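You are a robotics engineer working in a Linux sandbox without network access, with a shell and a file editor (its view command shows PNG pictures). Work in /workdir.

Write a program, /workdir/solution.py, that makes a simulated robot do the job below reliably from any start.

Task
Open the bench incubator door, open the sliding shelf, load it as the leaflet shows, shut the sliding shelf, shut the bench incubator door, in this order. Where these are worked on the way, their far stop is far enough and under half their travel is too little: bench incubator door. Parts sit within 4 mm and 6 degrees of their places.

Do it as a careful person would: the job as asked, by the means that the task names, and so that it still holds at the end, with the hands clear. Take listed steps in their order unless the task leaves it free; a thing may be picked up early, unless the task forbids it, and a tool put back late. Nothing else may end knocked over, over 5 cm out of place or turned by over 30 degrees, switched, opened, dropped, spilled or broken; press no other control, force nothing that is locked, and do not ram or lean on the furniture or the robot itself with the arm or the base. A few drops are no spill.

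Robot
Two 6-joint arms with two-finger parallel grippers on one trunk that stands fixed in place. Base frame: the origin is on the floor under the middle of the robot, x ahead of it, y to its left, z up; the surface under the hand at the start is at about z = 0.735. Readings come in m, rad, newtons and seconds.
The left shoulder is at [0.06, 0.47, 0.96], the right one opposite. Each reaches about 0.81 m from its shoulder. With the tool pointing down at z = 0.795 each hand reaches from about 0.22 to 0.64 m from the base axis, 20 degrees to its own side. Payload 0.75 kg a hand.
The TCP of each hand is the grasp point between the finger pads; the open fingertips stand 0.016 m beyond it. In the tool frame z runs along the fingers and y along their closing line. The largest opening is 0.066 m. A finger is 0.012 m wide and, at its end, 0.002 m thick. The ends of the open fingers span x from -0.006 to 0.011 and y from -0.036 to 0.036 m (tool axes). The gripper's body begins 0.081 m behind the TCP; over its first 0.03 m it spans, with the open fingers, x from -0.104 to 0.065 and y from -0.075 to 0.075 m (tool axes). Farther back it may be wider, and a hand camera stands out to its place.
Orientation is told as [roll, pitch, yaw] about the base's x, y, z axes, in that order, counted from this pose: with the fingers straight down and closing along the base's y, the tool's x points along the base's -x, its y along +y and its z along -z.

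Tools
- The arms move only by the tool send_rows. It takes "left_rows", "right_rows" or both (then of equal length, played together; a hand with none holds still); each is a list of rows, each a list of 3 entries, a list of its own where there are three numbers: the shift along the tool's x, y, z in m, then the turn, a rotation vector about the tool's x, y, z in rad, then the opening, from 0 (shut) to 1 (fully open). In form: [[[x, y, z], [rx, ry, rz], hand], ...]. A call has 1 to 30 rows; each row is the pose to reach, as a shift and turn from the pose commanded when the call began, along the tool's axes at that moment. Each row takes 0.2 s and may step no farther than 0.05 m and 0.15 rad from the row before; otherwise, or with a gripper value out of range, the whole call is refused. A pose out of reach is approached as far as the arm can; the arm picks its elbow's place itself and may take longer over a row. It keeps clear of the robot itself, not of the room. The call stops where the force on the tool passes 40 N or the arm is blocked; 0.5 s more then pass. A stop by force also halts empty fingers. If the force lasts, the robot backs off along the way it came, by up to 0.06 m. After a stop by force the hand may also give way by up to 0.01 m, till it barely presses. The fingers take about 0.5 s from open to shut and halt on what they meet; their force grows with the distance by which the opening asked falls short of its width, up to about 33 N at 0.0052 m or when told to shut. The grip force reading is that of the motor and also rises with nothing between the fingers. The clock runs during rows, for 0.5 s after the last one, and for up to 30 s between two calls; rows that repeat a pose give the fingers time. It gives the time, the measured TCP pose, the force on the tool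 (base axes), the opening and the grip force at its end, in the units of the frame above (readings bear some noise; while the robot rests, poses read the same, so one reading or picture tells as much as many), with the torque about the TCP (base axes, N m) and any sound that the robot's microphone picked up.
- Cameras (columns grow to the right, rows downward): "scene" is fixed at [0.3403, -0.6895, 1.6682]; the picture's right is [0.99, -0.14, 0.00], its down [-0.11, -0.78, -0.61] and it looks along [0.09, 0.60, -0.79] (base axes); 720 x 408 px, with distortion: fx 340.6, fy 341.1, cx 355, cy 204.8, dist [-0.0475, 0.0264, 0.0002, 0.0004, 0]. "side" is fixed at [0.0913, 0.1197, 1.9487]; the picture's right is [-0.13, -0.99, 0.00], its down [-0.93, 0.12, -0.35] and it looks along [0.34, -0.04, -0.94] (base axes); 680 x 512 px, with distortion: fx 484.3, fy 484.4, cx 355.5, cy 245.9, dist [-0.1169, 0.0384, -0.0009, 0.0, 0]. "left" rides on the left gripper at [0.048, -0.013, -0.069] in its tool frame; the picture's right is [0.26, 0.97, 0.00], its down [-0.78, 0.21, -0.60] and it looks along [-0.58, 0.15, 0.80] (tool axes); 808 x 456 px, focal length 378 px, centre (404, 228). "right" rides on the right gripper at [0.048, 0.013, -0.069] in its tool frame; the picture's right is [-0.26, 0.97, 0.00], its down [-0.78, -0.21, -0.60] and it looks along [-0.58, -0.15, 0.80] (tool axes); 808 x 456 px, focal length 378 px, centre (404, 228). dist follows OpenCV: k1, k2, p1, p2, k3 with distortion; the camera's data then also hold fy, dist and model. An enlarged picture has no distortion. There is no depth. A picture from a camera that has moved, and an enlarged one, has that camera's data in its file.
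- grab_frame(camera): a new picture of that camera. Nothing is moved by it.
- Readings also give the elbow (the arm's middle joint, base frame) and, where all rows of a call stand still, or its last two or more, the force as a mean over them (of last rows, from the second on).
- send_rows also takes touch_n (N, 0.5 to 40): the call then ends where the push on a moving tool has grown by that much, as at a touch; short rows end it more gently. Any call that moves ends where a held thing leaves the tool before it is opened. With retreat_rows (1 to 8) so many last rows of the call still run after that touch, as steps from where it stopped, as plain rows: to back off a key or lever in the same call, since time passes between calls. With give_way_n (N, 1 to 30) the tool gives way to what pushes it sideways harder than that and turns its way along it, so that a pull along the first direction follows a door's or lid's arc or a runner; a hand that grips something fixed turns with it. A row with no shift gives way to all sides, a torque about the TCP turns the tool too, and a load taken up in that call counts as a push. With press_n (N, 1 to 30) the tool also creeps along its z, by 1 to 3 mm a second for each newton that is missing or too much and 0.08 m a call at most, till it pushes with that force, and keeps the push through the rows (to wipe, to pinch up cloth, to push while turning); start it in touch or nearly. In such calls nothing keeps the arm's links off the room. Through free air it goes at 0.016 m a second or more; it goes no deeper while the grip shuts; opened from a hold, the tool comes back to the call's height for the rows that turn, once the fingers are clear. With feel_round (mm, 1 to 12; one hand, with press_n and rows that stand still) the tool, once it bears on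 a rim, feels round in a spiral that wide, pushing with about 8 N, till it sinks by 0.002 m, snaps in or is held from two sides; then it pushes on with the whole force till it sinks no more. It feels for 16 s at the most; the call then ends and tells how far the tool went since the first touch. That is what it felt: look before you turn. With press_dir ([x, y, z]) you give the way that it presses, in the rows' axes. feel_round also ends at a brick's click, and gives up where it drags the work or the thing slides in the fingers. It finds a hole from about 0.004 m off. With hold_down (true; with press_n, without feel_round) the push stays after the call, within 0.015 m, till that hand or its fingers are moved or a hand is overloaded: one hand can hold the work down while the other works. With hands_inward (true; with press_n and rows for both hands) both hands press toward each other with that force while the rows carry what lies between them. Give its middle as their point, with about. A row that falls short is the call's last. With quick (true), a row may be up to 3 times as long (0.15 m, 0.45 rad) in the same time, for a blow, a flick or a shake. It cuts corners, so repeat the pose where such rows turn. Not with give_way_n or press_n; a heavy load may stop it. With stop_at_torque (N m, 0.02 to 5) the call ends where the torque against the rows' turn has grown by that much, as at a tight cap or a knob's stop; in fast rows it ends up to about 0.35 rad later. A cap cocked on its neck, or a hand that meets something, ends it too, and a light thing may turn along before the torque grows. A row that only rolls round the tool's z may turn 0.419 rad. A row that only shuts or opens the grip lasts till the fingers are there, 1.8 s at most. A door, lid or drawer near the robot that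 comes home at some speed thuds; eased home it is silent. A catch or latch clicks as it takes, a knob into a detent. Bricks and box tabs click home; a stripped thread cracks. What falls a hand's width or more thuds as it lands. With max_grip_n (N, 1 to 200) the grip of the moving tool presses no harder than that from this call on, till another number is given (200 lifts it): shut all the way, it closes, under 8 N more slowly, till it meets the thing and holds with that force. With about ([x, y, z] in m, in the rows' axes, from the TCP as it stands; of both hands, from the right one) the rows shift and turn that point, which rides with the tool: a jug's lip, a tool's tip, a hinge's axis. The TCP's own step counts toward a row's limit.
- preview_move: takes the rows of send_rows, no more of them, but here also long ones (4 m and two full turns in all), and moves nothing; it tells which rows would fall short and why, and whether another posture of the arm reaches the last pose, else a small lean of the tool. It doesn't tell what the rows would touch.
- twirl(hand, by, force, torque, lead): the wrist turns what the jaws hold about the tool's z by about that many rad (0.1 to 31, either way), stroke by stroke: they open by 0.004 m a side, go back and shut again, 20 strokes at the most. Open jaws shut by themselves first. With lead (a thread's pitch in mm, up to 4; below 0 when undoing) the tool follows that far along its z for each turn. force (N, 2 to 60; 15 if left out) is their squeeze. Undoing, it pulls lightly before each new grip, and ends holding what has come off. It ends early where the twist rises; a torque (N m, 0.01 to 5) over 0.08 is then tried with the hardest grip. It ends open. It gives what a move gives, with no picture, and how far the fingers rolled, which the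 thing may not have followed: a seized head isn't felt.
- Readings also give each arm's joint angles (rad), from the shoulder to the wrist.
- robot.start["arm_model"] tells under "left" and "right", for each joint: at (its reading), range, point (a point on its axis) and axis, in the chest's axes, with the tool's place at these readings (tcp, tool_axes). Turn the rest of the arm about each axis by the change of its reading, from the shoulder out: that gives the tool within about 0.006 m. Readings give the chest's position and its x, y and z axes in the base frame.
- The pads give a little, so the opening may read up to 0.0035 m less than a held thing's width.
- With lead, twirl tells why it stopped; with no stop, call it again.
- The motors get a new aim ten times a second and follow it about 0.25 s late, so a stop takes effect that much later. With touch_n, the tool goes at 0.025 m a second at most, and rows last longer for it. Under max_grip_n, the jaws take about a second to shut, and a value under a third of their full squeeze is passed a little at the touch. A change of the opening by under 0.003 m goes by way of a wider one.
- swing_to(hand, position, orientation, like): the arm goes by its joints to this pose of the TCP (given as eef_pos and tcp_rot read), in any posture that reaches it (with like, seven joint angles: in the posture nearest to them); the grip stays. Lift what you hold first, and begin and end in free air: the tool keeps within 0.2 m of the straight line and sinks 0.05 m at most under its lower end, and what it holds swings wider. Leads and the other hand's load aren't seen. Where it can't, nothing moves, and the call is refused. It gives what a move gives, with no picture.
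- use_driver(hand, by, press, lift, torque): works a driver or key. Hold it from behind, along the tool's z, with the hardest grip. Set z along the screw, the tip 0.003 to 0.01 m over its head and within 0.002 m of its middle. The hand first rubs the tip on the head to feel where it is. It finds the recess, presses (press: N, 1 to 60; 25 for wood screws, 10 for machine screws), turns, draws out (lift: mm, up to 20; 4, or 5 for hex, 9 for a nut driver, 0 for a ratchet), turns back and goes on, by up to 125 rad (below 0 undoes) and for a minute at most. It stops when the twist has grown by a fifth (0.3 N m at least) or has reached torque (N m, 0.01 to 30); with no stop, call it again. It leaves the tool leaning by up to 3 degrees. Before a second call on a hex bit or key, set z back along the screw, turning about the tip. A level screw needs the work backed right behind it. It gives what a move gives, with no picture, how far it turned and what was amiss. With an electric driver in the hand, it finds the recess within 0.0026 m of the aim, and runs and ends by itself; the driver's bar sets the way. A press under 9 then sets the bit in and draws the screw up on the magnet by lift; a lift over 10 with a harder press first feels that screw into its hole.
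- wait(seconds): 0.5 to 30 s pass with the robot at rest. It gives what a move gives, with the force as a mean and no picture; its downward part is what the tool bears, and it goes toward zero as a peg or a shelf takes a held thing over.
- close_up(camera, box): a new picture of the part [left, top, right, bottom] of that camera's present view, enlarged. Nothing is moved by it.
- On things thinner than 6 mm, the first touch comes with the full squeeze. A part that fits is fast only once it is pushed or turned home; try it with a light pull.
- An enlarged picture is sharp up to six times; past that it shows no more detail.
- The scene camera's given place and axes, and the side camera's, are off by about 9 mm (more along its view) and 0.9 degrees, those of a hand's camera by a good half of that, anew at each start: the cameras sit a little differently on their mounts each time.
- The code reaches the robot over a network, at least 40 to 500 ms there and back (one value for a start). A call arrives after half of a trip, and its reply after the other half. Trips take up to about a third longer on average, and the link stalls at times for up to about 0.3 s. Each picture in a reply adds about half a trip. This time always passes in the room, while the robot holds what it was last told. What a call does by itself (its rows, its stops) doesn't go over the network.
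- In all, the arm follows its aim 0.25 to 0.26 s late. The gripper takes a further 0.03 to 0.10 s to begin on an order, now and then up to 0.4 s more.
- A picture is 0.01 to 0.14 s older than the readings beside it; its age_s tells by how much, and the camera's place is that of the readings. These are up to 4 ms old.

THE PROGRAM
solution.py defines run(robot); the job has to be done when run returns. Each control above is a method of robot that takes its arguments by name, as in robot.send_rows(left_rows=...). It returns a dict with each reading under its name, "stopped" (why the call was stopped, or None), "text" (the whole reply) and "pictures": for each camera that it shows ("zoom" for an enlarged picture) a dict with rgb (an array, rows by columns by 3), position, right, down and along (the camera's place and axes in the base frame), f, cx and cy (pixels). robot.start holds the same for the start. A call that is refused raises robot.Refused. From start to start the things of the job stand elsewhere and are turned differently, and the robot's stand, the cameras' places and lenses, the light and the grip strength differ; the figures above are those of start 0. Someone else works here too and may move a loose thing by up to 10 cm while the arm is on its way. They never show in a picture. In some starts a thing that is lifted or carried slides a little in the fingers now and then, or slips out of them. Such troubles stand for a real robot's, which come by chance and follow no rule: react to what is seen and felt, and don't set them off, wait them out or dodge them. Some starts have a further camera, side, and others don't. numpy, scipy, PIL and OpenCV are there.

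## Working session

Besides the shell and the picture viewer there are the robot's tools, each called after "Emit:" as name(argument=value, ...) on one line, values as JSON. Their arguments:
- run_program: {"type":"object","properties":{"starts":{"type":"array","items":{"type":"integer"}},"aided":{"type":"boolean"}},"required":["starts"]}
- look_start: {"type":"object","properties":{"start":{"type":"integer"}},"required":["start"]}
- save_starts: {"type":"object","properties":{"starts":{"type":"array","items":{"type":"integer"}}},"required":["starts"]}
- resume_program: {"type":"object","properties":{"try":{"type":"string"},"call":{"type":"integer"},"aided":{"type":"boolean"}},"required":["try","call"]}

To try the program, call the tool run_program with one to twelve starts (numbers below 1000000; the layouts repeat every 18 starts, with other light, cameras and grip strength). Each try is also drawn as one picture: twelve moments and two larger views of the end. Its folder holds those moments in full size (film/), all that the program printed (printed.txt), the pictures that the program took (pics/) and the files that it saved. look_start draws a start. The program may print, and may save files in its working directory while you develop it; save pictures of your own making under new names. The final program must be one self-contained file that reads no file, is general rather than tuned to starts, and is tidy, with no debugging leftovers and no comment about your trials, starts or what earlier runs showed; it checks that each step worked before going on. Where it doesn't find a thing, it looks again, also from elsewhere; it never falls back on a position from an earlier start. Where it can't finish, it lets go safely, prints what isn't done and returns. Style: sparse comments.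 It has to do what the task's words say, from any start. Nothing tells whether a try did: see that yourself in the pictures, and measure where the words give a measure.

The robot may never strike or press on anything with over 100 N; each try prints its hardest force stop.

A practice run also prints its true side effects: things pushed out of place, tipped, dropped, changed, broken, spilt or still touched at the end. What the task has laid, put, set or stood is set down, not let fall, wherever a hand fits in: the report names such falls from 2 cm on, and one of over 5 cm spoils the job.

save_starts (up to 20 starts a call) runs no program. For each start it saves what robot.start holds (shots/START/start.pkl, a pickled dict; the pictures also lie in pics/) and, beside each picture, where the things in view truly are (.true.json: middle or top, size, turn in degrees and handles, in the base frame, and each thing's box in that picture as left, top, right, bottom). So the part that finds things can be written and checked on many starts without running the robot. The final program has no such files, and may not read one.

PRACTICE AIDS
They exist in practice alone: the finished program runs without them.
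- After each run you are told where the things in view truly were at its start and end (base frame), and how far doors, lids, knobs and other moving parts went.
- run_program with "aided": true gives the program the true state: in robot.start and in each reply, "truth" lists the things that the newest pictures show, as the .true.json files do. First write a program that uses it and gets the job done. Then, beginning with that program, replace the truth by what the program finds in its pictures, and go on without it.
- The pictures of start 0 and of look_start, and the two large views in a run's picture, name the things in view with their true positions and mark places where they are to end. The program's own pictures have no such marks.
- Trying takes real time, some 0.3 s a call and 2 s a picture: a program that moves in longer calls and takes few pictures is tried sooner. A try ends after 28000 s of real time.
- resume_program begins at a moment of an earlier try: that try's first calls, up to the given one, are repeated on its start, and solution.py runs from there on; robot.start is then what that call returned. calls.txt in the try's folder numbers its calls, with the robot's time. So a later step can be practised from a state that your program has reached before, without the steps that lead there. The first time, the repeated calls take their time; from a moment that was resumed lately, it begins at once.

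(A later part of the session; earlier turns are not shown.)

```bash
cd /workdir && ls && cat final.sh && cat mk.sh && wc -l src/* && diff -r src exp/src_028 | head -300
```

```text
ed.py
exp
final.sh
lg
mk.sh
mont.py
pics
runs
shots
solution.py
src
start0
tr.py
v
#!/bin/bash
# builds the final solution.py (no dev lines)
cd /workdir; cat src/[a-y]_*.py | grep -v '# DEV$' > solution.py
python3 -m py_compile solution.py && rm -rf __pycache__
awk 'length>120{print "LONG",NR,length}' solution.py; grep -n 'dbg\|DEV\|os\.\|open(\|pickle\|off(' solution.py | grep -v 'back_off\|reopen\|in_the_open'; wc -l solution.py
#!/bin/bash
# mk.sh [extra.py | 'python line' ...] : builds the development solution
cd /workdir; cat src/*.py > solution.py
for f in "$@"; do if [ -f "$f" ]; then cat "$f" >> solution.py; else echo "$f" >> solution.py; fi; done
python3 -m py_compile solution.py && rm -rf __pycache__
   319 src/a_arm.py
    85 src/b_solid.py
   213 src/c_vision.py
   125 src/d_calib.py
   184 src/e_scene.py
    91 src/f_find.py
   396 src/g_plan.py
   236 src/h_hand.py
   399 src/i_job.py
    79 src/z_dev.py
  2127 total
diff -r src/e_scene.py exp/src_028/e_scene.py
5c5
< TABLE, TABLE_EDGE = 0.735, 0.2
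---
> TABLE = 0.735
44,45c44
< GROUND = join(block((-200, 182), (-900, 900), (0, 838)),
<               block((1000 * TABLE_EDGE, 1000), (-900, 900), (0, 1000 * TABLE)))
---
> GROUND = join(block((-200, 182), (-900, 900), (0, 838)), block((200, 1000), (-900, 900), (0, 1000 * TABLE)))
163,164c162,163
<               [Grasp(width, 0, z, pitch, yaw=yaw, cost=z / 6 - 2 + 15 * (pitch > 0.6))
<                for width, yaw in ((30, 0), (50, np.pi / 2)) for z in (12, 15) for pitch in LEANS + (-0.62, 0.62)]
---
>               [Grasp(width, 0, z, pitch, yaw=yaw, cost=z / 6 - 2) for width, yaw in ((30, 0), (50, np.pi / 2))
>                for z in (12, 15) for pitch in LEANS + (-0.62, 0.62)]
diff -r src/g_plan.py exp/src_028/g_plan.py
219,222d218
<     def passable(self, leg, margin):
<         return (np.abs(np.diff(leg, axis=0)).max() < 0.25 and self.free(leg[::6], margin).all()
<                 and self.free(leg, margin).all())
< 
240c236,237
<                     if not self.passable(q, margin):
---
>                     if (np.abs(np.diff(q, axis=0)).max() > 0.25 or not self.free(q[::6], margin).all()
>                             or not self.free(q, margin).all()):
264,286d260
<     def peril(self, leg):
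<         """How badly the load would fare if it slipped out on a leg: high up, or near the table's edge."""
<         x, _, z, _ = (self.arm.forward(leg) @ np.r_[self.load[0].mean(0), 1]).T
<         perils = 0.04 + np.abs(z - TABLE - 0.08) + 8 * (0.025 + 0.3 * (z - TABLE) + TABLE_EDGE - x).clip(0)
<         return perils.mean() * (norm((leg[-1] - leg[0]) * LEVERS) + 0.025)
< 
<     def safer(self, legs):
<         """Add, move and drop corners at random, wherever that lessens the peril."""
<         perils = [self.peril(leg) for leg in legs]
<         for _ in range(700):
<             first = RANDOM.integers(len(legs))
<             part = slice(first, first + RANDOM.integers(1, 4))
<             q = np.concatenate(legs[part])
<             tool = self.arm.forward(RANDOM.choice(q))
<             *shift, yaw = RANDOM.normal(0, [1, 1, 1, 5]) * RANDOM.choice([0.02, 0.05, 0.1])
<             corner = self.arm.angles(pose(about(2, yaw) @ tool[:3, :3], tool[:3, 3] + shift))
<             if self.arm.allows(corner):
<                 others = [self.leg(q[0], corner), self.leg(corner, q[-1])]
<                 lesser = [self.peril(leg) for leg in others]
<                 if sum(lesser) < 0.99 * sum(perils[part]) and all(self.passable(leg, 0.02) for leg in others):
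<                     legs[part], perils[part] = others, lesser
<         return legs
< 
299c273
<         return legs if self.up is None else self.safer(legs)
---
>         return legs
322c296
< def free_spots(kind, world, lie, tray):
---
> def free_spots(kind, world, lie):
326,329c300
<     corners = spots[:, :2, :3] @ kind.solid.reshape(-1, 3).T + spots[:, :2, 3:]
<     low, high = corners.min(2), corners.max(2)
<     spots[((low > tray[0, 0, :2] + 0.02) & (high < tray[0, -1, :2] - 0.02)).all(1), 2, 3] += kind.raised
<     spots = spots[low[:, 0] > TABLE_EDGE + 0.01]
---
>     spots = spots[(spots[:, 0, :3] @ kind.solid.reshape(-1, 3).T).min(1) + spots[:, 0, 3] > 0.21]
352c323
<         self.thing, self.goal, self.keep_clear, self.tray = thing, goal, keep_clear, now.tray
---
>         self.thing, self.goal, self.keep_clear = thing, goal, keep_clear
374c345
<         spots = free_spots(self.thing.kind, join(self.now, self.thing.solid, self.keep_clear), lie, self.tray)
---
>         spots = free_spots(self.thing.kind, join(self.now, self.thing.solid, self.keep_clear), lie)
377d347
<         first += 100 * (TABLE_EDGE + 0.12 - spots[:, 0, 3]).clip(0)
diff -r src/h_hand.py exp/src_028/h_hand.py
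226c226
<             self.set_down(free_spots(kind, join(self.world, carry(self.tool, self.load)), lie, self.bench.tray), 0.022)
---
>             self.set_down(free_spots(kind, join(self.world, carry(self.tool, self.load)), lie), 0.022)
diff -r src/i_job.py exp/src_028/i_job.py
130c130
<         start, forces, lags = hand.tool[0, 3], [], []
---
>         start, forces = hand.tool[0, 3], []
137d136
<                 lags.append(hand.tool[0, 3] + place)
139c138
<                 if norm(forces[-1] - forces[0]) > 8.5 and abs(lags[-1] - lags[0]) > 0.002:
---
>                 if norm(forces[-1] - forces[0]) > 9:
170,173c169,172
<         for enough in (0.0025, 0.005):
<             if self.slide_shelf(np.arange(0.006, -0.02, -0.001)) and self.bench.out < enough:
<                 return
<         raise Retry("the shelf is not shut")
---
>         if self.bench.out > 0.002:
>             home = self.slide_shelf(np.arange(0.006, -0.02, -0.001))
>             if not home or self.bench.out > 0.006:
>                 raise Retry("the shelf is not shut")
```

```bash
cd /workdir; cat exp/mr.py; cat exp/mv.py
```

```text
# mr.py tag N.. : mock with carried paths recorded
import sys
tag=sys.argv.pop(1); __name__='x'
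exec(open('/workdir/exp/mock.py').read())
REC=[]
_p=Hand.play
def play(s,path,**k):
    if s.thing:
        c=s.thing.kind.solid[0].mean(0); F=s.forward(np.array(path))@s.held
        REC[-1]['p'].append(F[:,:3,:3]@c+F[:,:3,3])
    _p(s,path)
Hand.play=play
_say=say
def say(m): _say(m); REC.append(dict(kind=m.thing.kind.name,arm=m.arm.name,args=m.grasp.args,cost=m.cost,relay=m.spot is not None,door=m.arm.bench.angle,out=m.arm.bench.out,p=[]))
for n in sys.argv[1:]:
    REC.clear(); whole(int(n)); pickle.dump(REC,open(f'/workdir/exp/rec/{tag}_{n}.pkl','wb'))
import sys,glob,pickle,numpy as np,cv2,collections
from scipy.stats import norm as N
im=np.full((1000,1400,3),255,np.uint8); R=collections.defaultdict(list); fs=sorted(glob.glob(f'/workdir/exp/rec/{sys.argv[1]}_*.pkl'))
col={'pan':(0,0,0),'carrier':(128,128,128),'logger':(0,190,190),'dish':(200,0,255),'orange flask':(0,128,255),'blue flask':(255,0,0)}
for f in fs:
    for r in pickle.load(open(f,'rb')):
        if not r['p']: continue
        p=np.concatenate(r['p']); d=np.linalg.norm(np.diff(p,axis=0),axis=1); s=np.r_[0,np.cumsum(d)]
        q=np.stack([np.interp(np.linspace(0,s[-1],60),s,c) for c in p.T],1)
        h=(q[:,2]-.745).clip(0); fl=N.sf((q[:,0]-.2)/(.008+.2*h)).mean()
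        R[r['kind'],r['arm'],r['relay'],r['door']>.5].append((fl,h.mean(),h.max(),q[:,0].min(),s[-1]))
        cv2.polylines(im,[np.c_[700-p[:,1]*1000,650-p[:,0]*1000].astype(np.int32)],False,col[r['kind']],1,cv2.LINE_AA)
        cv2.polylines(im,[np.c_[700-p[:,1]*1000,1720-p[:,2]*1000].astype(np.int32)],False,col[r['kind']],1,cv2.LINE_AA)
im[450]=0; im[985]=0; cv2.imwrite('/workdir/v/a.png',im)
for k,v in sorted(R.items()):
    v=np.array(v); print(k[0],k[1],'relay' if k[2] else 'seat','open' if k[3] else 'shut',f'n/run {len(v)/len(fs):.1f} floor {v[:,0].sum()/len(fs):.2f} hmean {v[:,1].mean()*1e3:.0f} hmax {v[:,2].mean()*1e3:.0f} xmin {v[:,3].mean()*1e3:.0f} len {v[:,4].mean()*1e3:.0f}')
v=np.concatenate(list(R.values())); print('per run: carries',len(v)/len(fs),'floor',v[:,0].sum()/len(fs),'height',v[:,1].sum()/len(fs))
```

```bash
cd /workdir && export OMP_NUM_THREADS=1 && (timeout 570 python3 exp/mr.py f 0 2 4 8 > /tmp/m1.txt 2>&1 & timeout 570 python3 exp/mr.py f 1 3 12 13 > /tmp/m2.txt 2>&1; wait); tail -n 8 /tmp/m1.txt /tmp/m2.txt | cut -c1-200; python3 exp/mv.py f
```

```text
==> /tmp/m1.txt <==
0 ok {'rows': 5989, 'pics': 158, 'moves': 21, 'worst': np.float64(103.5486885017351), 'margin': 0.015} 108
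2 ok {'rows': 6236, 'pics': 168, 'moves': 22, 'worst': np.float64(138.06040002397046), 'margin': 0.015} 121
4 ok {'rows': 6421, 'pics': 170, 'moves': 24, 'worst': np.float64(102.72383182374851), 'margin': 0.015} 137
8 ok {'rows': 6055, 'pics': 162, 'moves': 22, 'worst': np.float64(80.44158241023024), 'margin': 0.011} 103

==> /tmp/m2.txt <==
1 ok {'rows': 6246, 'pics': 162, 'moves': 22, 'worst': np.float64(102.7759022161122), 'margin': 0.015} 122
3 ok {'rows': 6525, 'pics': 174, 'moves': 25, 'worst': np.float64(192.92672929514126), 'margin': 0.011} 138
12 ok {'rows': 6119, 'pics': 164, 'moves': 21, 'worst': np.float64(138.45243024874088), 'margin': 0.015} 114
13 ok {'rows': 6188, 'pics': 166, 'moves': 23, 'worst': np.float64(213.49885647672644), 'margin': 0.015} 126
blue flask left seat open n/run 3.0 floor 0.00 hmean 153 hmax 216 xmin 365 len 632
blue flask left relay open n/run 0.9 floor 0.00 hmean 60 hmax 76 xmin 353 len 170
carrier left seat open n/run 1.0 floor 0.00 hmean 103 hmax 148 xmin 312 len 551
carrier left relay shut n/run 0.6 floor 0.00 hmean 111 hmax 165 xmin 330 len 895
carrier right relay open n/run 0.4 floor 0.02 hmean 162 hmax 267 xmin 229 len 888
dish left seat open n/run 3.8 floor 0.01 hmean 119 hmax 176 xmin 299 len 472
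dish left relay shut n/run 1.0 floor 0.00 hmean 74 hmax 118 xmin 290 len 769
dish right seat open n/run 0.2 floor 0.00 hmean 196 hmax 280 xmin 362 len 799
dish right relay shut n/run 0.2 floor 0.00 hmean 31 hmax 56 xmin 272 len 163
dish right relay open n/run 2.8 floor 0.02 hmean 146 hmax 259 xmin 267 len 811
logger left seat open n/run 1.0 floor 0.00 hmean 129 hmax 181 xmin 294 len 604
logger left relay open n/run 0.4 floor 0.00 hmean 106 hmax 179 xmin 265 len 839
logger right relay open n/run 1.1 floor 0.01 hmean 145 hmax 234 xmin 295 len 763
orange flask left seat open n/run 3.0 floor 0.00 hmean 133 hmax 181 xmin 357 len 472
pan left seat open n/run 1.0 floor 0.00 hmean 108 hmax 109 xmin 422 len 247
pan left relay shut n/run 0.4 floor 0.00 hmean 107 hmax 168 xmin 342 len 744
pan left relay open n/run 1.0 floor 0.01 hmean 121 hmax 168 xmin 306 len 480
pan right relay shut n/run 0.1 floor 0.00 hmean 47 hmax 70 xmin 339 len 285
pan right relay open n/run 0.6 floor 0.01 hmean 175 hmax 272 xmin 269 len 838
per run: carries 22.5 floor 0.0723345187178821 height 2.837590316091285
```

```bash
cd /workdir && cat src/g_plan.py
```

```text
# ---------------------------------------------------------------- planning

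ROOMY = 0.012
TOUCHING = 500
DOOR_OPEN, DOOR_ENOUGH, DOOR_SHUT = np.radians([80, 78, 0.8])
SHELF_OUT, SHELF_ENOUGH = 0.201, 0.192
LEVERS = np.array([0.55, 0.5, 0.4, 0.22, 0.22, 0.11])


class Thing:
    def __init__(self, kind, frame):
        self.kind, self.frame = kind, frame
        self.lost = self.seated = False

    @property
    def solid(self):
        return carry(self.frame, self.kind.solid)

    @property
    def fallen(self):
        return self.frame[2, 2] < 0.5

    @property
    def points(self):
        return carry(self.frame, self.kind.edges[::5, 0])


class Bench:
    """Where everything is believed to be."""

    def __init__(self, cabinet):
        self.cabinet = cabinet
        self.angle, self.deck = 0.0, self.deck_at(0)
        self.things, self.tray, self.seen_high = [], join(), 0.0

    def door_at(self, angle):
        return self.cabinet @ flat(-0.0038, -0.17, 0, angle)

    def deck_at(self, out):
        return self.cabinet @ flat(0.1187 - out, 0, TABLE + DECK_HEIGHT - self.cabinet[2, 3])

    @property
    def out(self):
        return -(inverse(self.deck_at(0)) @ self.deck)[0, 3]

    def bearing(self, tool):
        """The angle of the door at which its handle would be at this hand."""
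        x, y = (inverse(self.door_at(0)) @ tool)[:2, 3]
        return np.arctan2(-x, y)

    def on_shelf(self, thing):
        return thing.frame[2, 3] > self.deck[2, 3] - 0.01

    def slide(self, deck):
        for thing in filter(self.on_shelf, self.things):
            thing.frame = deck @ inverse(self.deck) @ thing.frame
        self.deck = deck

    def with_deck(self, deck):
        other = copy.copy(self)
        other.things = [copy.copy(thing) if self.on_shelf(thing) else thing for thing in self.things]
        other.slide(deck)
        return other

    def opened(self, out, angle=DOOR_OPEN):
        later = self.with_deck(self.deck_at(out))
        later.angle = angle
        return later

    def fittings(self):
        return join(carry(self.door_at(self.angle), join(DOOR, DOOR_HANDLE)),
                    carry(self.deck, join(SHELF, SHELF_HANDLE)))

    def furniture(self):
        return join(GROUND, self.tray, carry(self.cabinet, join(ROOM, CABINET)), self.fittings())

    def solids(self, without=None):
        return join(self.furniture(), *[thing.solid for thing in self.things if thing is not without])

    def fit(self, thing, shots, doubt):
        tilt, spin = 12 * doubt * self.on_shelf(thing), 20 * doubt * (thing.fallen or not thing.kind.round)
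        spread = [doubt, doubt, 0.002 + tilt / 25, tilt, tilt, spin]
        fit = thing.kind.fit(thing.frame, shots, spread, self.solids(thing), flat(*thing.frame[:3, 3]))
        dbg('    fit', thing.kind.name, len(shots), round(fit.support, 2), fit.count, fit.change * 1e3, 'off', off(thing.kind, fit.frame))  # DEV
        return fit

    def refit(self, thing, shots, doubt):
        fit = self.fit(thing, shots, doubt)
        if fit.support > GOOD_FIT:
            thing.frame, thing.lost = fit.frame, False
            heights = thing.solid[..., 2].min() - TABLE - np.array([0, TRAY_HEIGHT, DECK_HEIGHT])
            thing.frame[2, 3] -= heights[np.abs(heights) < 0.003].sum()
        return fit.support > GOOD_FIT

    def refit_shelf(self, shots, spread, shifts=(0,)):
        """The shelf's height is known, so what the pictures add to it is noted as their error."""
        guesses = [self.deck @ flat(shift) for shift in shifts]
        for _ in range(2):
            fit = best_fit(Fit(SHELF_EDGES, deck, shots, spread, self.with_deck(deck).solids()) for deck in guesses)
            guesses = [fit.frame]
        dbg('    shelf', len(shots), round(fit.support, 2), fit.count, (fit.frame - self.deck)[:3, 3] * 1e3, off(None, fit.frame), moving())  # DEV
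        if fit.support > POOR_FIT:
            self.seen_high = (fit.frame - self.deck)[2, 3]
            self.slide(shifted(fit.frame, -self.seen_high * UP))
        return fit.support > POOR_FIT

    def misses(self, thing, shot, blockers):
        """Whether a picture has a good view of a thing's place, and the thing is not there."""
        blockers, sight = join(blockers, self.solids(thing)), shot.eye - thing.frame[:3, 3]
        if norm(sight) > 0.3 or unit(sight)[2] < 0.6 or shot.shows(thing.points, blockers).mean() < 0.4:
            return False
        fit = thing.kind.fit(thing.frame, [shot], [0.003, 0.003, 0.002, 0, 0, 0.03], blockers,
                             flat(*thing.frame[:3, 3]))
        if fit.support < GOOD_FIT: dbg('    MISSES?', thing.kind.name, round(fit.support, 2), fit.count, sight, off(thing.kind, thing.frame))  # DEV
        return fit.count > 30 and fit.support < POOR_FIT


class Seat:
    """A place in the leaflet's load, on the shelf or on what is in another seat."""

    def __init__(self, kind, nest, offset, base=None):
        self.kind, self.nest, self.offset, self.base = kind, NESTS[nest], offset, base
        self.depth = WELL_DEPTH if base else self.nest.height - offset[2, 3]
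        self.filled, self.slack = False, flat()

    def frame(self, bench):
        return (self.base.frame(bench) @ self.base.slack if self.base else bench.deck @ self.nest.frame) @ self.offset

    def takes(self, thing, bench):
        """Whether a thing sits flat in this seat, and if so, where within its play."""
        offset = min(inverse(self.frame(bench)) @ thing.frame @ self.kind.turns, key=lambda way: abs(yaw_of(way)))
        errors = (carry(offset, self.kind.solid) - self.kind.solid).reshape(-1, 3)
        dbg('    CHECK', off(self.kind, thing.frame), 'seat', off(self.kind, self.frame(bench)), 'err', errors.mean(0) * 1e3, errors[:, 2].max() * 1e3, thing.lost)  # DEV
        self.filled = thing.seated = not thing.lost and norm(errors.mean(0)[:2]) < 0.003 and errors[:, 2].max() < 0.0045
        if self.filled:
            self.slack = flat(*offset[:2, 3], 0, yaw_of(offset))
            thing.frame = self.frame(bench) @ self.slack
        return self.filled

    def goal(self, bench):
        """Where a full grip can bring the thing: above the pan's seat there is only room for a pinch."""
        return bench.deck @ PAN_WAY[0] if self.kind is PAN else self.frame(bench)


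def leaflet():
    carrier, across = Seat(CARRIER, "carrier", flat()), flat(yaw=np.pi / 2)
    return [Seat(PAN, "pan", across), Seat(LOGGER, "logger", across), carrier,
            *[Seat(DISH, "carrier", flat(*well), carrier) for well in WELLS],
            *[Seat(kind, name, flat(z=0.026 * level)) for name, kind in FLASKS.items() for level in range(3)]]


def shifted(frames, shifts):
    return frames + pose(np.zeros(np.shape(shifts) + (3,)), shifts) * [[1], [1], [1], [0]]


def hazard(arm, tools, gap, world, load=join(), roomy=ROOMY):
    """How risky each pose of the hand is; over TOUCHING where it is out of reach or touches something."""
    q = arm.angles(tools)
    allowed = arm.allows(q)
    result, q = np.full(allowed.shape, 10.0 * TOUCHING), q[allowed]
    costs = 60 * (0.55 - q[:, 4]).clip(0) + 70 * (0.8 - q[:, 2] + arm.crook).clip(0)
    costs += 40 * (0.15 - np.minimum(q - arm.limits[:, 0], arm.limits[:, 1] - q)).clip(0).sum(1)
    for first in range(0, len(q), 1000):
        solids = arm_solids(arm, q[first:first + 1000], min(gap, SPAN), load)
        room = clearance(solids.reshape(-1, 1, 8, 3), world, roomy).reshape(solids.shape[:2])
        costs[first:first + 1000] += (17 * (1 - room / roomy) ** 3 + TOUCHING * (room < 0.0005)).sum(1)
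    result[allowed] = costs
    return result


def way_out(arm, tool, gap, world, length, load=join()):
    """The pose that the roomiest straight move of this length, more or less upward, leads to."""
    ways = unit(np.vstack([UP, -tool[:3, 2], *[np.c_[circle(lean, count=12), np.ones(12)] for lean in (0.3, 0.8, 2)]]))
    tools = shifted(tool, ways[:, None] * np.linspace(0, length, int(length / 0.005))[1:, None])
    return tools[np.argmin(hazard(arm, tools, gap, world, load).mean(1) + 0.7 * (np.arange(len(ways)) > 1)), -1]


def depth_of(kind, frame, world):
    """How far a thing has to rise to be above whatever hems it in."""
    lifts = np.arange(0.004, 0.075, 0.001)
    free = clearance(carry(frame, kind.solid) + lifts[:, None, None, None] * UP, world) > 0.0035
    return lifts[free.argmax()]


def levelled(arm, q, up, wanted):
    """Joint angles with the hand tipped about the wrist, so that its direction up points as wanted."""
    tool, points, _ = arm.frames(q)
    now = tool[:, :3, :3] @ up
    axis = np.cross(now, wanted)
    spin = unit(axis) * np.arctan2(norm(axis), (now * wanted).sum(1))[:, None]
    rotation = Rotation.from_rotvec(spin).as_matrix() @ tool[:, :3, :3]
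    return arm.angles(pose(rotation, points[:, 5] + arm.hand * rotation[..., 2]))


class Roadmap:
    """Legs through free air between two sets of joint angles. A load, whose upward axis is up, stays level."""

    def __init__(self, arm, ends, gap, world, load=join(), up=None):
        self.arm, self.ends, self.gap, self.world, self.load, self.up = arm, np.array(ends), gap, world, load, up
        self.at_ends = self.room(self.ends)

    def room(self, q):
        return clearance(arm_solids(self.arm, q, self.gap, self.load), self.world, 0.03)

    def free(self, q, margin):
        near_ends = (self.at_ends - 0.001 + 0.07 * norm((q[:, None] - self.ends) * LEVERS)).min(1)
        return self.arm.allows(q, 0.06) & (self.room(q) > np.minimum(margin, near_ends))

    def leg(self, first, last):
        share = np.linspace(0, 1, 3 + int(norm((last - first) * LEVERS) / 0.008))[:, None]
        q = first + share * (last - first)
        if self.up is None:
            return q
        ups = self.arm.forward([first, last])[:, :3, :3] @ self.up
        return levelled(self.arm, q, self.up, unit(ups[0] + share * (ups[1] - ups[0])))

    def passable(self, leg, margin):
        return (np.abs(np.diff(leg, axis=0)).max() < 0.25 and self.free(leg[::6], margin).all()
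                and self.free(leg, margin).all())

    def stops(self, count, daring):
        share = RANDOM.uniform(-1.5, 2.5, (count, 1)).clip(0, 1)
        noise = RANDOM.normal(size=(count, 6)) / LEVERS * RANDOM.choice([0, 0.2, 1], (count, 1)) * daring
        tools = self.arm.forward(self.ends[0] + share * (self.ends[1] - self.ends[0]) + noise)
        q = self.arm.angles(shifted(tools, RANDOM.uniform(0, (1.06 - tools[:, 2, 3:]).clip(0.03)) * UP))
        return q if self.up is None else levelled(self.arm, q, self.up, UP)

    def search(self, nodes, margin):
        costs = norm((nodes[:, None] - nodes) * LEVERS) + 0.1
        legs = {}
        for _ in range(2000):
            before, chain = dijkstra(costs, indices=1, return_predecessors=True)[1], [0]
            while before[chain[-1]] >= 0:
                chain.append(before[chain[-1]])
            for a, b in itertools.pairwise(chain):
                if (a, b) not in legs:
                    q = self.leg(nodes[a], nodes[b])
                    if not self.passable(q, margin):
                        costs[a, b] = costs[b, a] = 0
                        break
                    legs[a, b] = q
            else:
                return [legs[pair] for pair in itertools.pairwise(chain)]
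        return []

    def exits(self, end, stops, margin):
        """Corners of ways from an end to some of the stops, found by growing branches toward them."""
        branches, found = [[end]], []
        for number, stop in enumerate(stops):
            branch = min(branches[:1 + number % 3 * len(stops)], key=lambda way: norm((way[-1] - stop) * LEVERS))
            q = self.leg(branch[-1], stop)
            free = self.free(q[:20], margin)
            free = self.free(q, margin) if free.all() else free
            if free.all():
                found.append(branch[1:] + [stop])
                if len(found) == 4:
                    break
            elif free.argmin() > 3:
                branches.append(branch + [q[free.argmin() - 2]])
        return [corner for way in found for corner in way]

    def peril(self, leg):
        """How badly the load would fare if it slipped out on a leg: high up, or near the table's edge."""
        x, _, z, _ = (self.arm.forward(leg) @ np.r_[self.load[0].mean(0), 1]).T
        perils = 0.04 + np.abs(z - TABLE - 0.08) + 8 * (0.025 + 0.3 * (z - TABLE) + TABLE_EDGE - x).clip(0)
        return perils.mean() * (norm((leg[-1] - leg[0]) * LEVERS) + 0.025)

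    def safer(self, legs):
        """Add, move and drop corners at random, wherever that lessens the peril."""
        perils = [self.peril(leg) for leg in legs]
        for _ in range(700):
            first = RANDOM.integers(len(legs))
            part = slice(first, first + RANDOM.integers(1, 4))
            q = np.concatenate(legs[part])
            tool = self.arm.forward(RANDOM.choice(q))
            *shift, yaw = RANDOM.normal(0, [1, 1, 1, 5]) * RANDOM.choice([0.02, 0.05, 0.1])
            corner = self.arm.angles(pose(about(2, yaw) @ tool[:3, :3], tool[:3, 3] + shift))
            if self.arm.allows(corner):
                others = [self.leg(q[0], corner), self.leg(corner, q[-1])]
                lesser = [self.peril(leg) for leg in others]
                if sum(lesser) < 0.99 * sum(perils[part]) and all(self.passable(leg, 0.02) for leg in others):
                    legs[part], perils[part] = others, lesser
        return legs

    def legs(self):
        legs = self.search(self.ends, 0.02)
        for margin, daring in ((0.02, 0.05), (0.015, 0.1), (0.011, 0.07), (0.008, 0.15), (0.005, 0.1)):
            if legs:
                break
            stops = self.stops(200, daring)
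            stops = stops[self.free(stops, margin)]
            exits = [self.exits(end, stops[30:], margin) for end in self.ends]
            if all(exits):
                legs = self.search(np.vstack([self.ends, *exits, stops[:30]]), margin)
        if not legs:
            raise Retry(f"no free way for the {self.arm.name} arm")
        return legs if self.up is None else self.safer(legs)


def hold_costs(kind, holds, frames, world, seated=False):
    """The hazard of each hold (arm, grasp) at each frame, for each of the thing's equal turns."""
    frames, costs = frames[..., None, :, :] @ kind.turns, []
    for arm, grasp in holds:
        tools = frames @ grasp.tool
        cost = hazard(arm, tools, grasp.ajar if seated else grasp.wide, world)
        usable = cost < TOUCHING
        if not seated:
            cost[usable] += np.max([hazard(arm, shifted(tools[usable], lift * UP), grasp.width, world).clip(0, most)
                                    for lift, most in ((0.015, 200), (0.035, 100), (0.06, 60))], 0)
        costs.append(cost)
    return np.array(costs)


def in_the_open(kind, spots, world):
    """At which spots a thing can be lifted straight up, clear of everything."""
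    solids = kind.solid @ np.swapaxes(spots[:, None, :3, :3], 2, 3) + spots[:, None, None, :3, 3]
    return np.all([clearance(solids + lift * UP, world) > 0.013 for lift in (0.016, 0.05, 0.08, 0.11)], 0)


def free_spots(kind, world, lie, tray):
    yaws = np.arange(0, 2 * np.pi / (len(kind.turns) if abs(lie[2, 2]) > 0.5 else 1) - 0.01, np.pi / 8)
    spots = np.array([flat(x, y, TABLE, yaw) for x in np.r_[0.235:0.3:0.01, 0.315:0.56:0.02]
                      for y in np.arange(-0.5, 0.66, 0.025) for yaw in yaws])[::1 if abs(lie[2, 2]) > 0.5 else 5] @ lie
    corners = spots[:, :2, :3] @ kind.solid.reshape(-1, 3).T + spots[:, :2, 3:]
    low, high = corners.min(2), corners.max(2)
    spots[((low > tray[0, 0, :2] + 0.02) & (high < tray[0, -1, :2] - 0.02)).all(1), 2, 3] += kind.raised
    spots = spots[low[:, 0] > TABLE_EDGE + 0.01]
    spots = spots[in_the_open(kind, spots, world)]
    if not len(spots):
        raise Retry(f"there is no free spot for the {kind.name}")
    return spots


def from_above(kind, lie, tool):
    """Whether a hand that holds a thing so stays off the floor with the thing in this lie."""
    return any(carry(frame, PALM)[..., 2].min() > 0.006 for frame in lie @ kind.turns @ tool)


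class Move:
    """One carry: which arm takes the thing, how, and to which spot on the table (None: to its goal)."""

    def __init__(self, cost, thing, hold, spot=None):
        self.cost, self.thing, (self.arm, self.grasp), self.spot = cost, thing, hold, spot


class Router:
    """Ways to bring a thing to a goal, directly or by setting it down for another hold."""

    def __init__(self, arms, thing, goal, now, later, keep_clear=join()):
        self.thing, self.goal, self.keep_clear, self.tray = thing, goal, keep_clear, now.tray
        self.now, self.later = now.solids(thing), later.solids(thing)
        self.holds = list(itertools.product(arms, thing.kind.grasps))
        self.own = np.array([grasp.cost for _, grasp in self.holds])
        self.here = hold_costs(thing.kind, self.holds, thing.frame, self.now).min(1)
        self.there = 2 * hold_costs(thing.kind, self.holds, goal, self.later, True).min(1)
        self.there += [20 * (arm.side < 0) for arm, _ in self.holds]

    def direct(self):
        costs = self.here + self.own + self.there
        return Move(costs.min(), self.thing, self.holds[costs.argmin()])

    def best_at(self, spots, costs, world):
        order = np.argsort(costs.reshape(2, -1))[:, :5] + [[0], [len(costs) // 2]]
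        order = order[costs[order] <= max(TOUCHING, costs.min())]
        totals = hold_costs(self.thing.kind, [self.holds[k] for k in order], spots, world).min(2) + costs[order, None]
        return totals.min(0), order[totals.argmin(0)]

    def barred(self, lie):
        return np.array([0 if from_above(self.thing.kind, lie, grasp.tool) else TOUCHING for _, grasp in self.holds])

    def relay(self, lie=flat()):
        spots = free_spots(self.thing.kind, join(self.now, self.thing.solid, self.keep_clear), lie, self.tray)
        first, choice = self.best_at(spots, self.here + self.own + self.barred(lie), self.now)
        first += 15 + 10 * (norm((spots - self.thing.frame)[:, :2, 3]) + norm((spots - self.goal)[:, :2, 3]))
        first += 100 * (TABLE_EDGE + 0.12 - spots[:, 0, 3]).clip(0)
        usable = first <= max(TOUCHING, first.min())
        spots, first, choice = spots[usable], first[usable], choice[usable]
        placer = self.holds[self.there.argmin()][0]
        regripped = self.there.min() + np.array([80 if arm is placer else 160 for arm, _ in self.holds])
        for onward in (self.there, regripped):
            costs = first + self.best_at(spots, onward + self.own, self.later)[0]
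            if costs.min() < TOUCHING:
                break
        return Move(costs.min(), self.thing, self.holds[choice[costs.argmin()]], spots[costs.argmin()])

    def righting(self):
        """The carry that leaves a fallen thing nearest to upright, and fit for the next quarter turn."""
        lies = self.thing.kind.lies
        for lie in [lie for lie in lies if lie[2, 2] > self.thing.frame[2, 2] - 0.6]:
            self.there = self.barred(lie) + self.barred(lies[int(lie[2, 2] < -0.5)])
            move = self.relay(lie)
            if move.cost < TOUCHING:
                break
        return move
```

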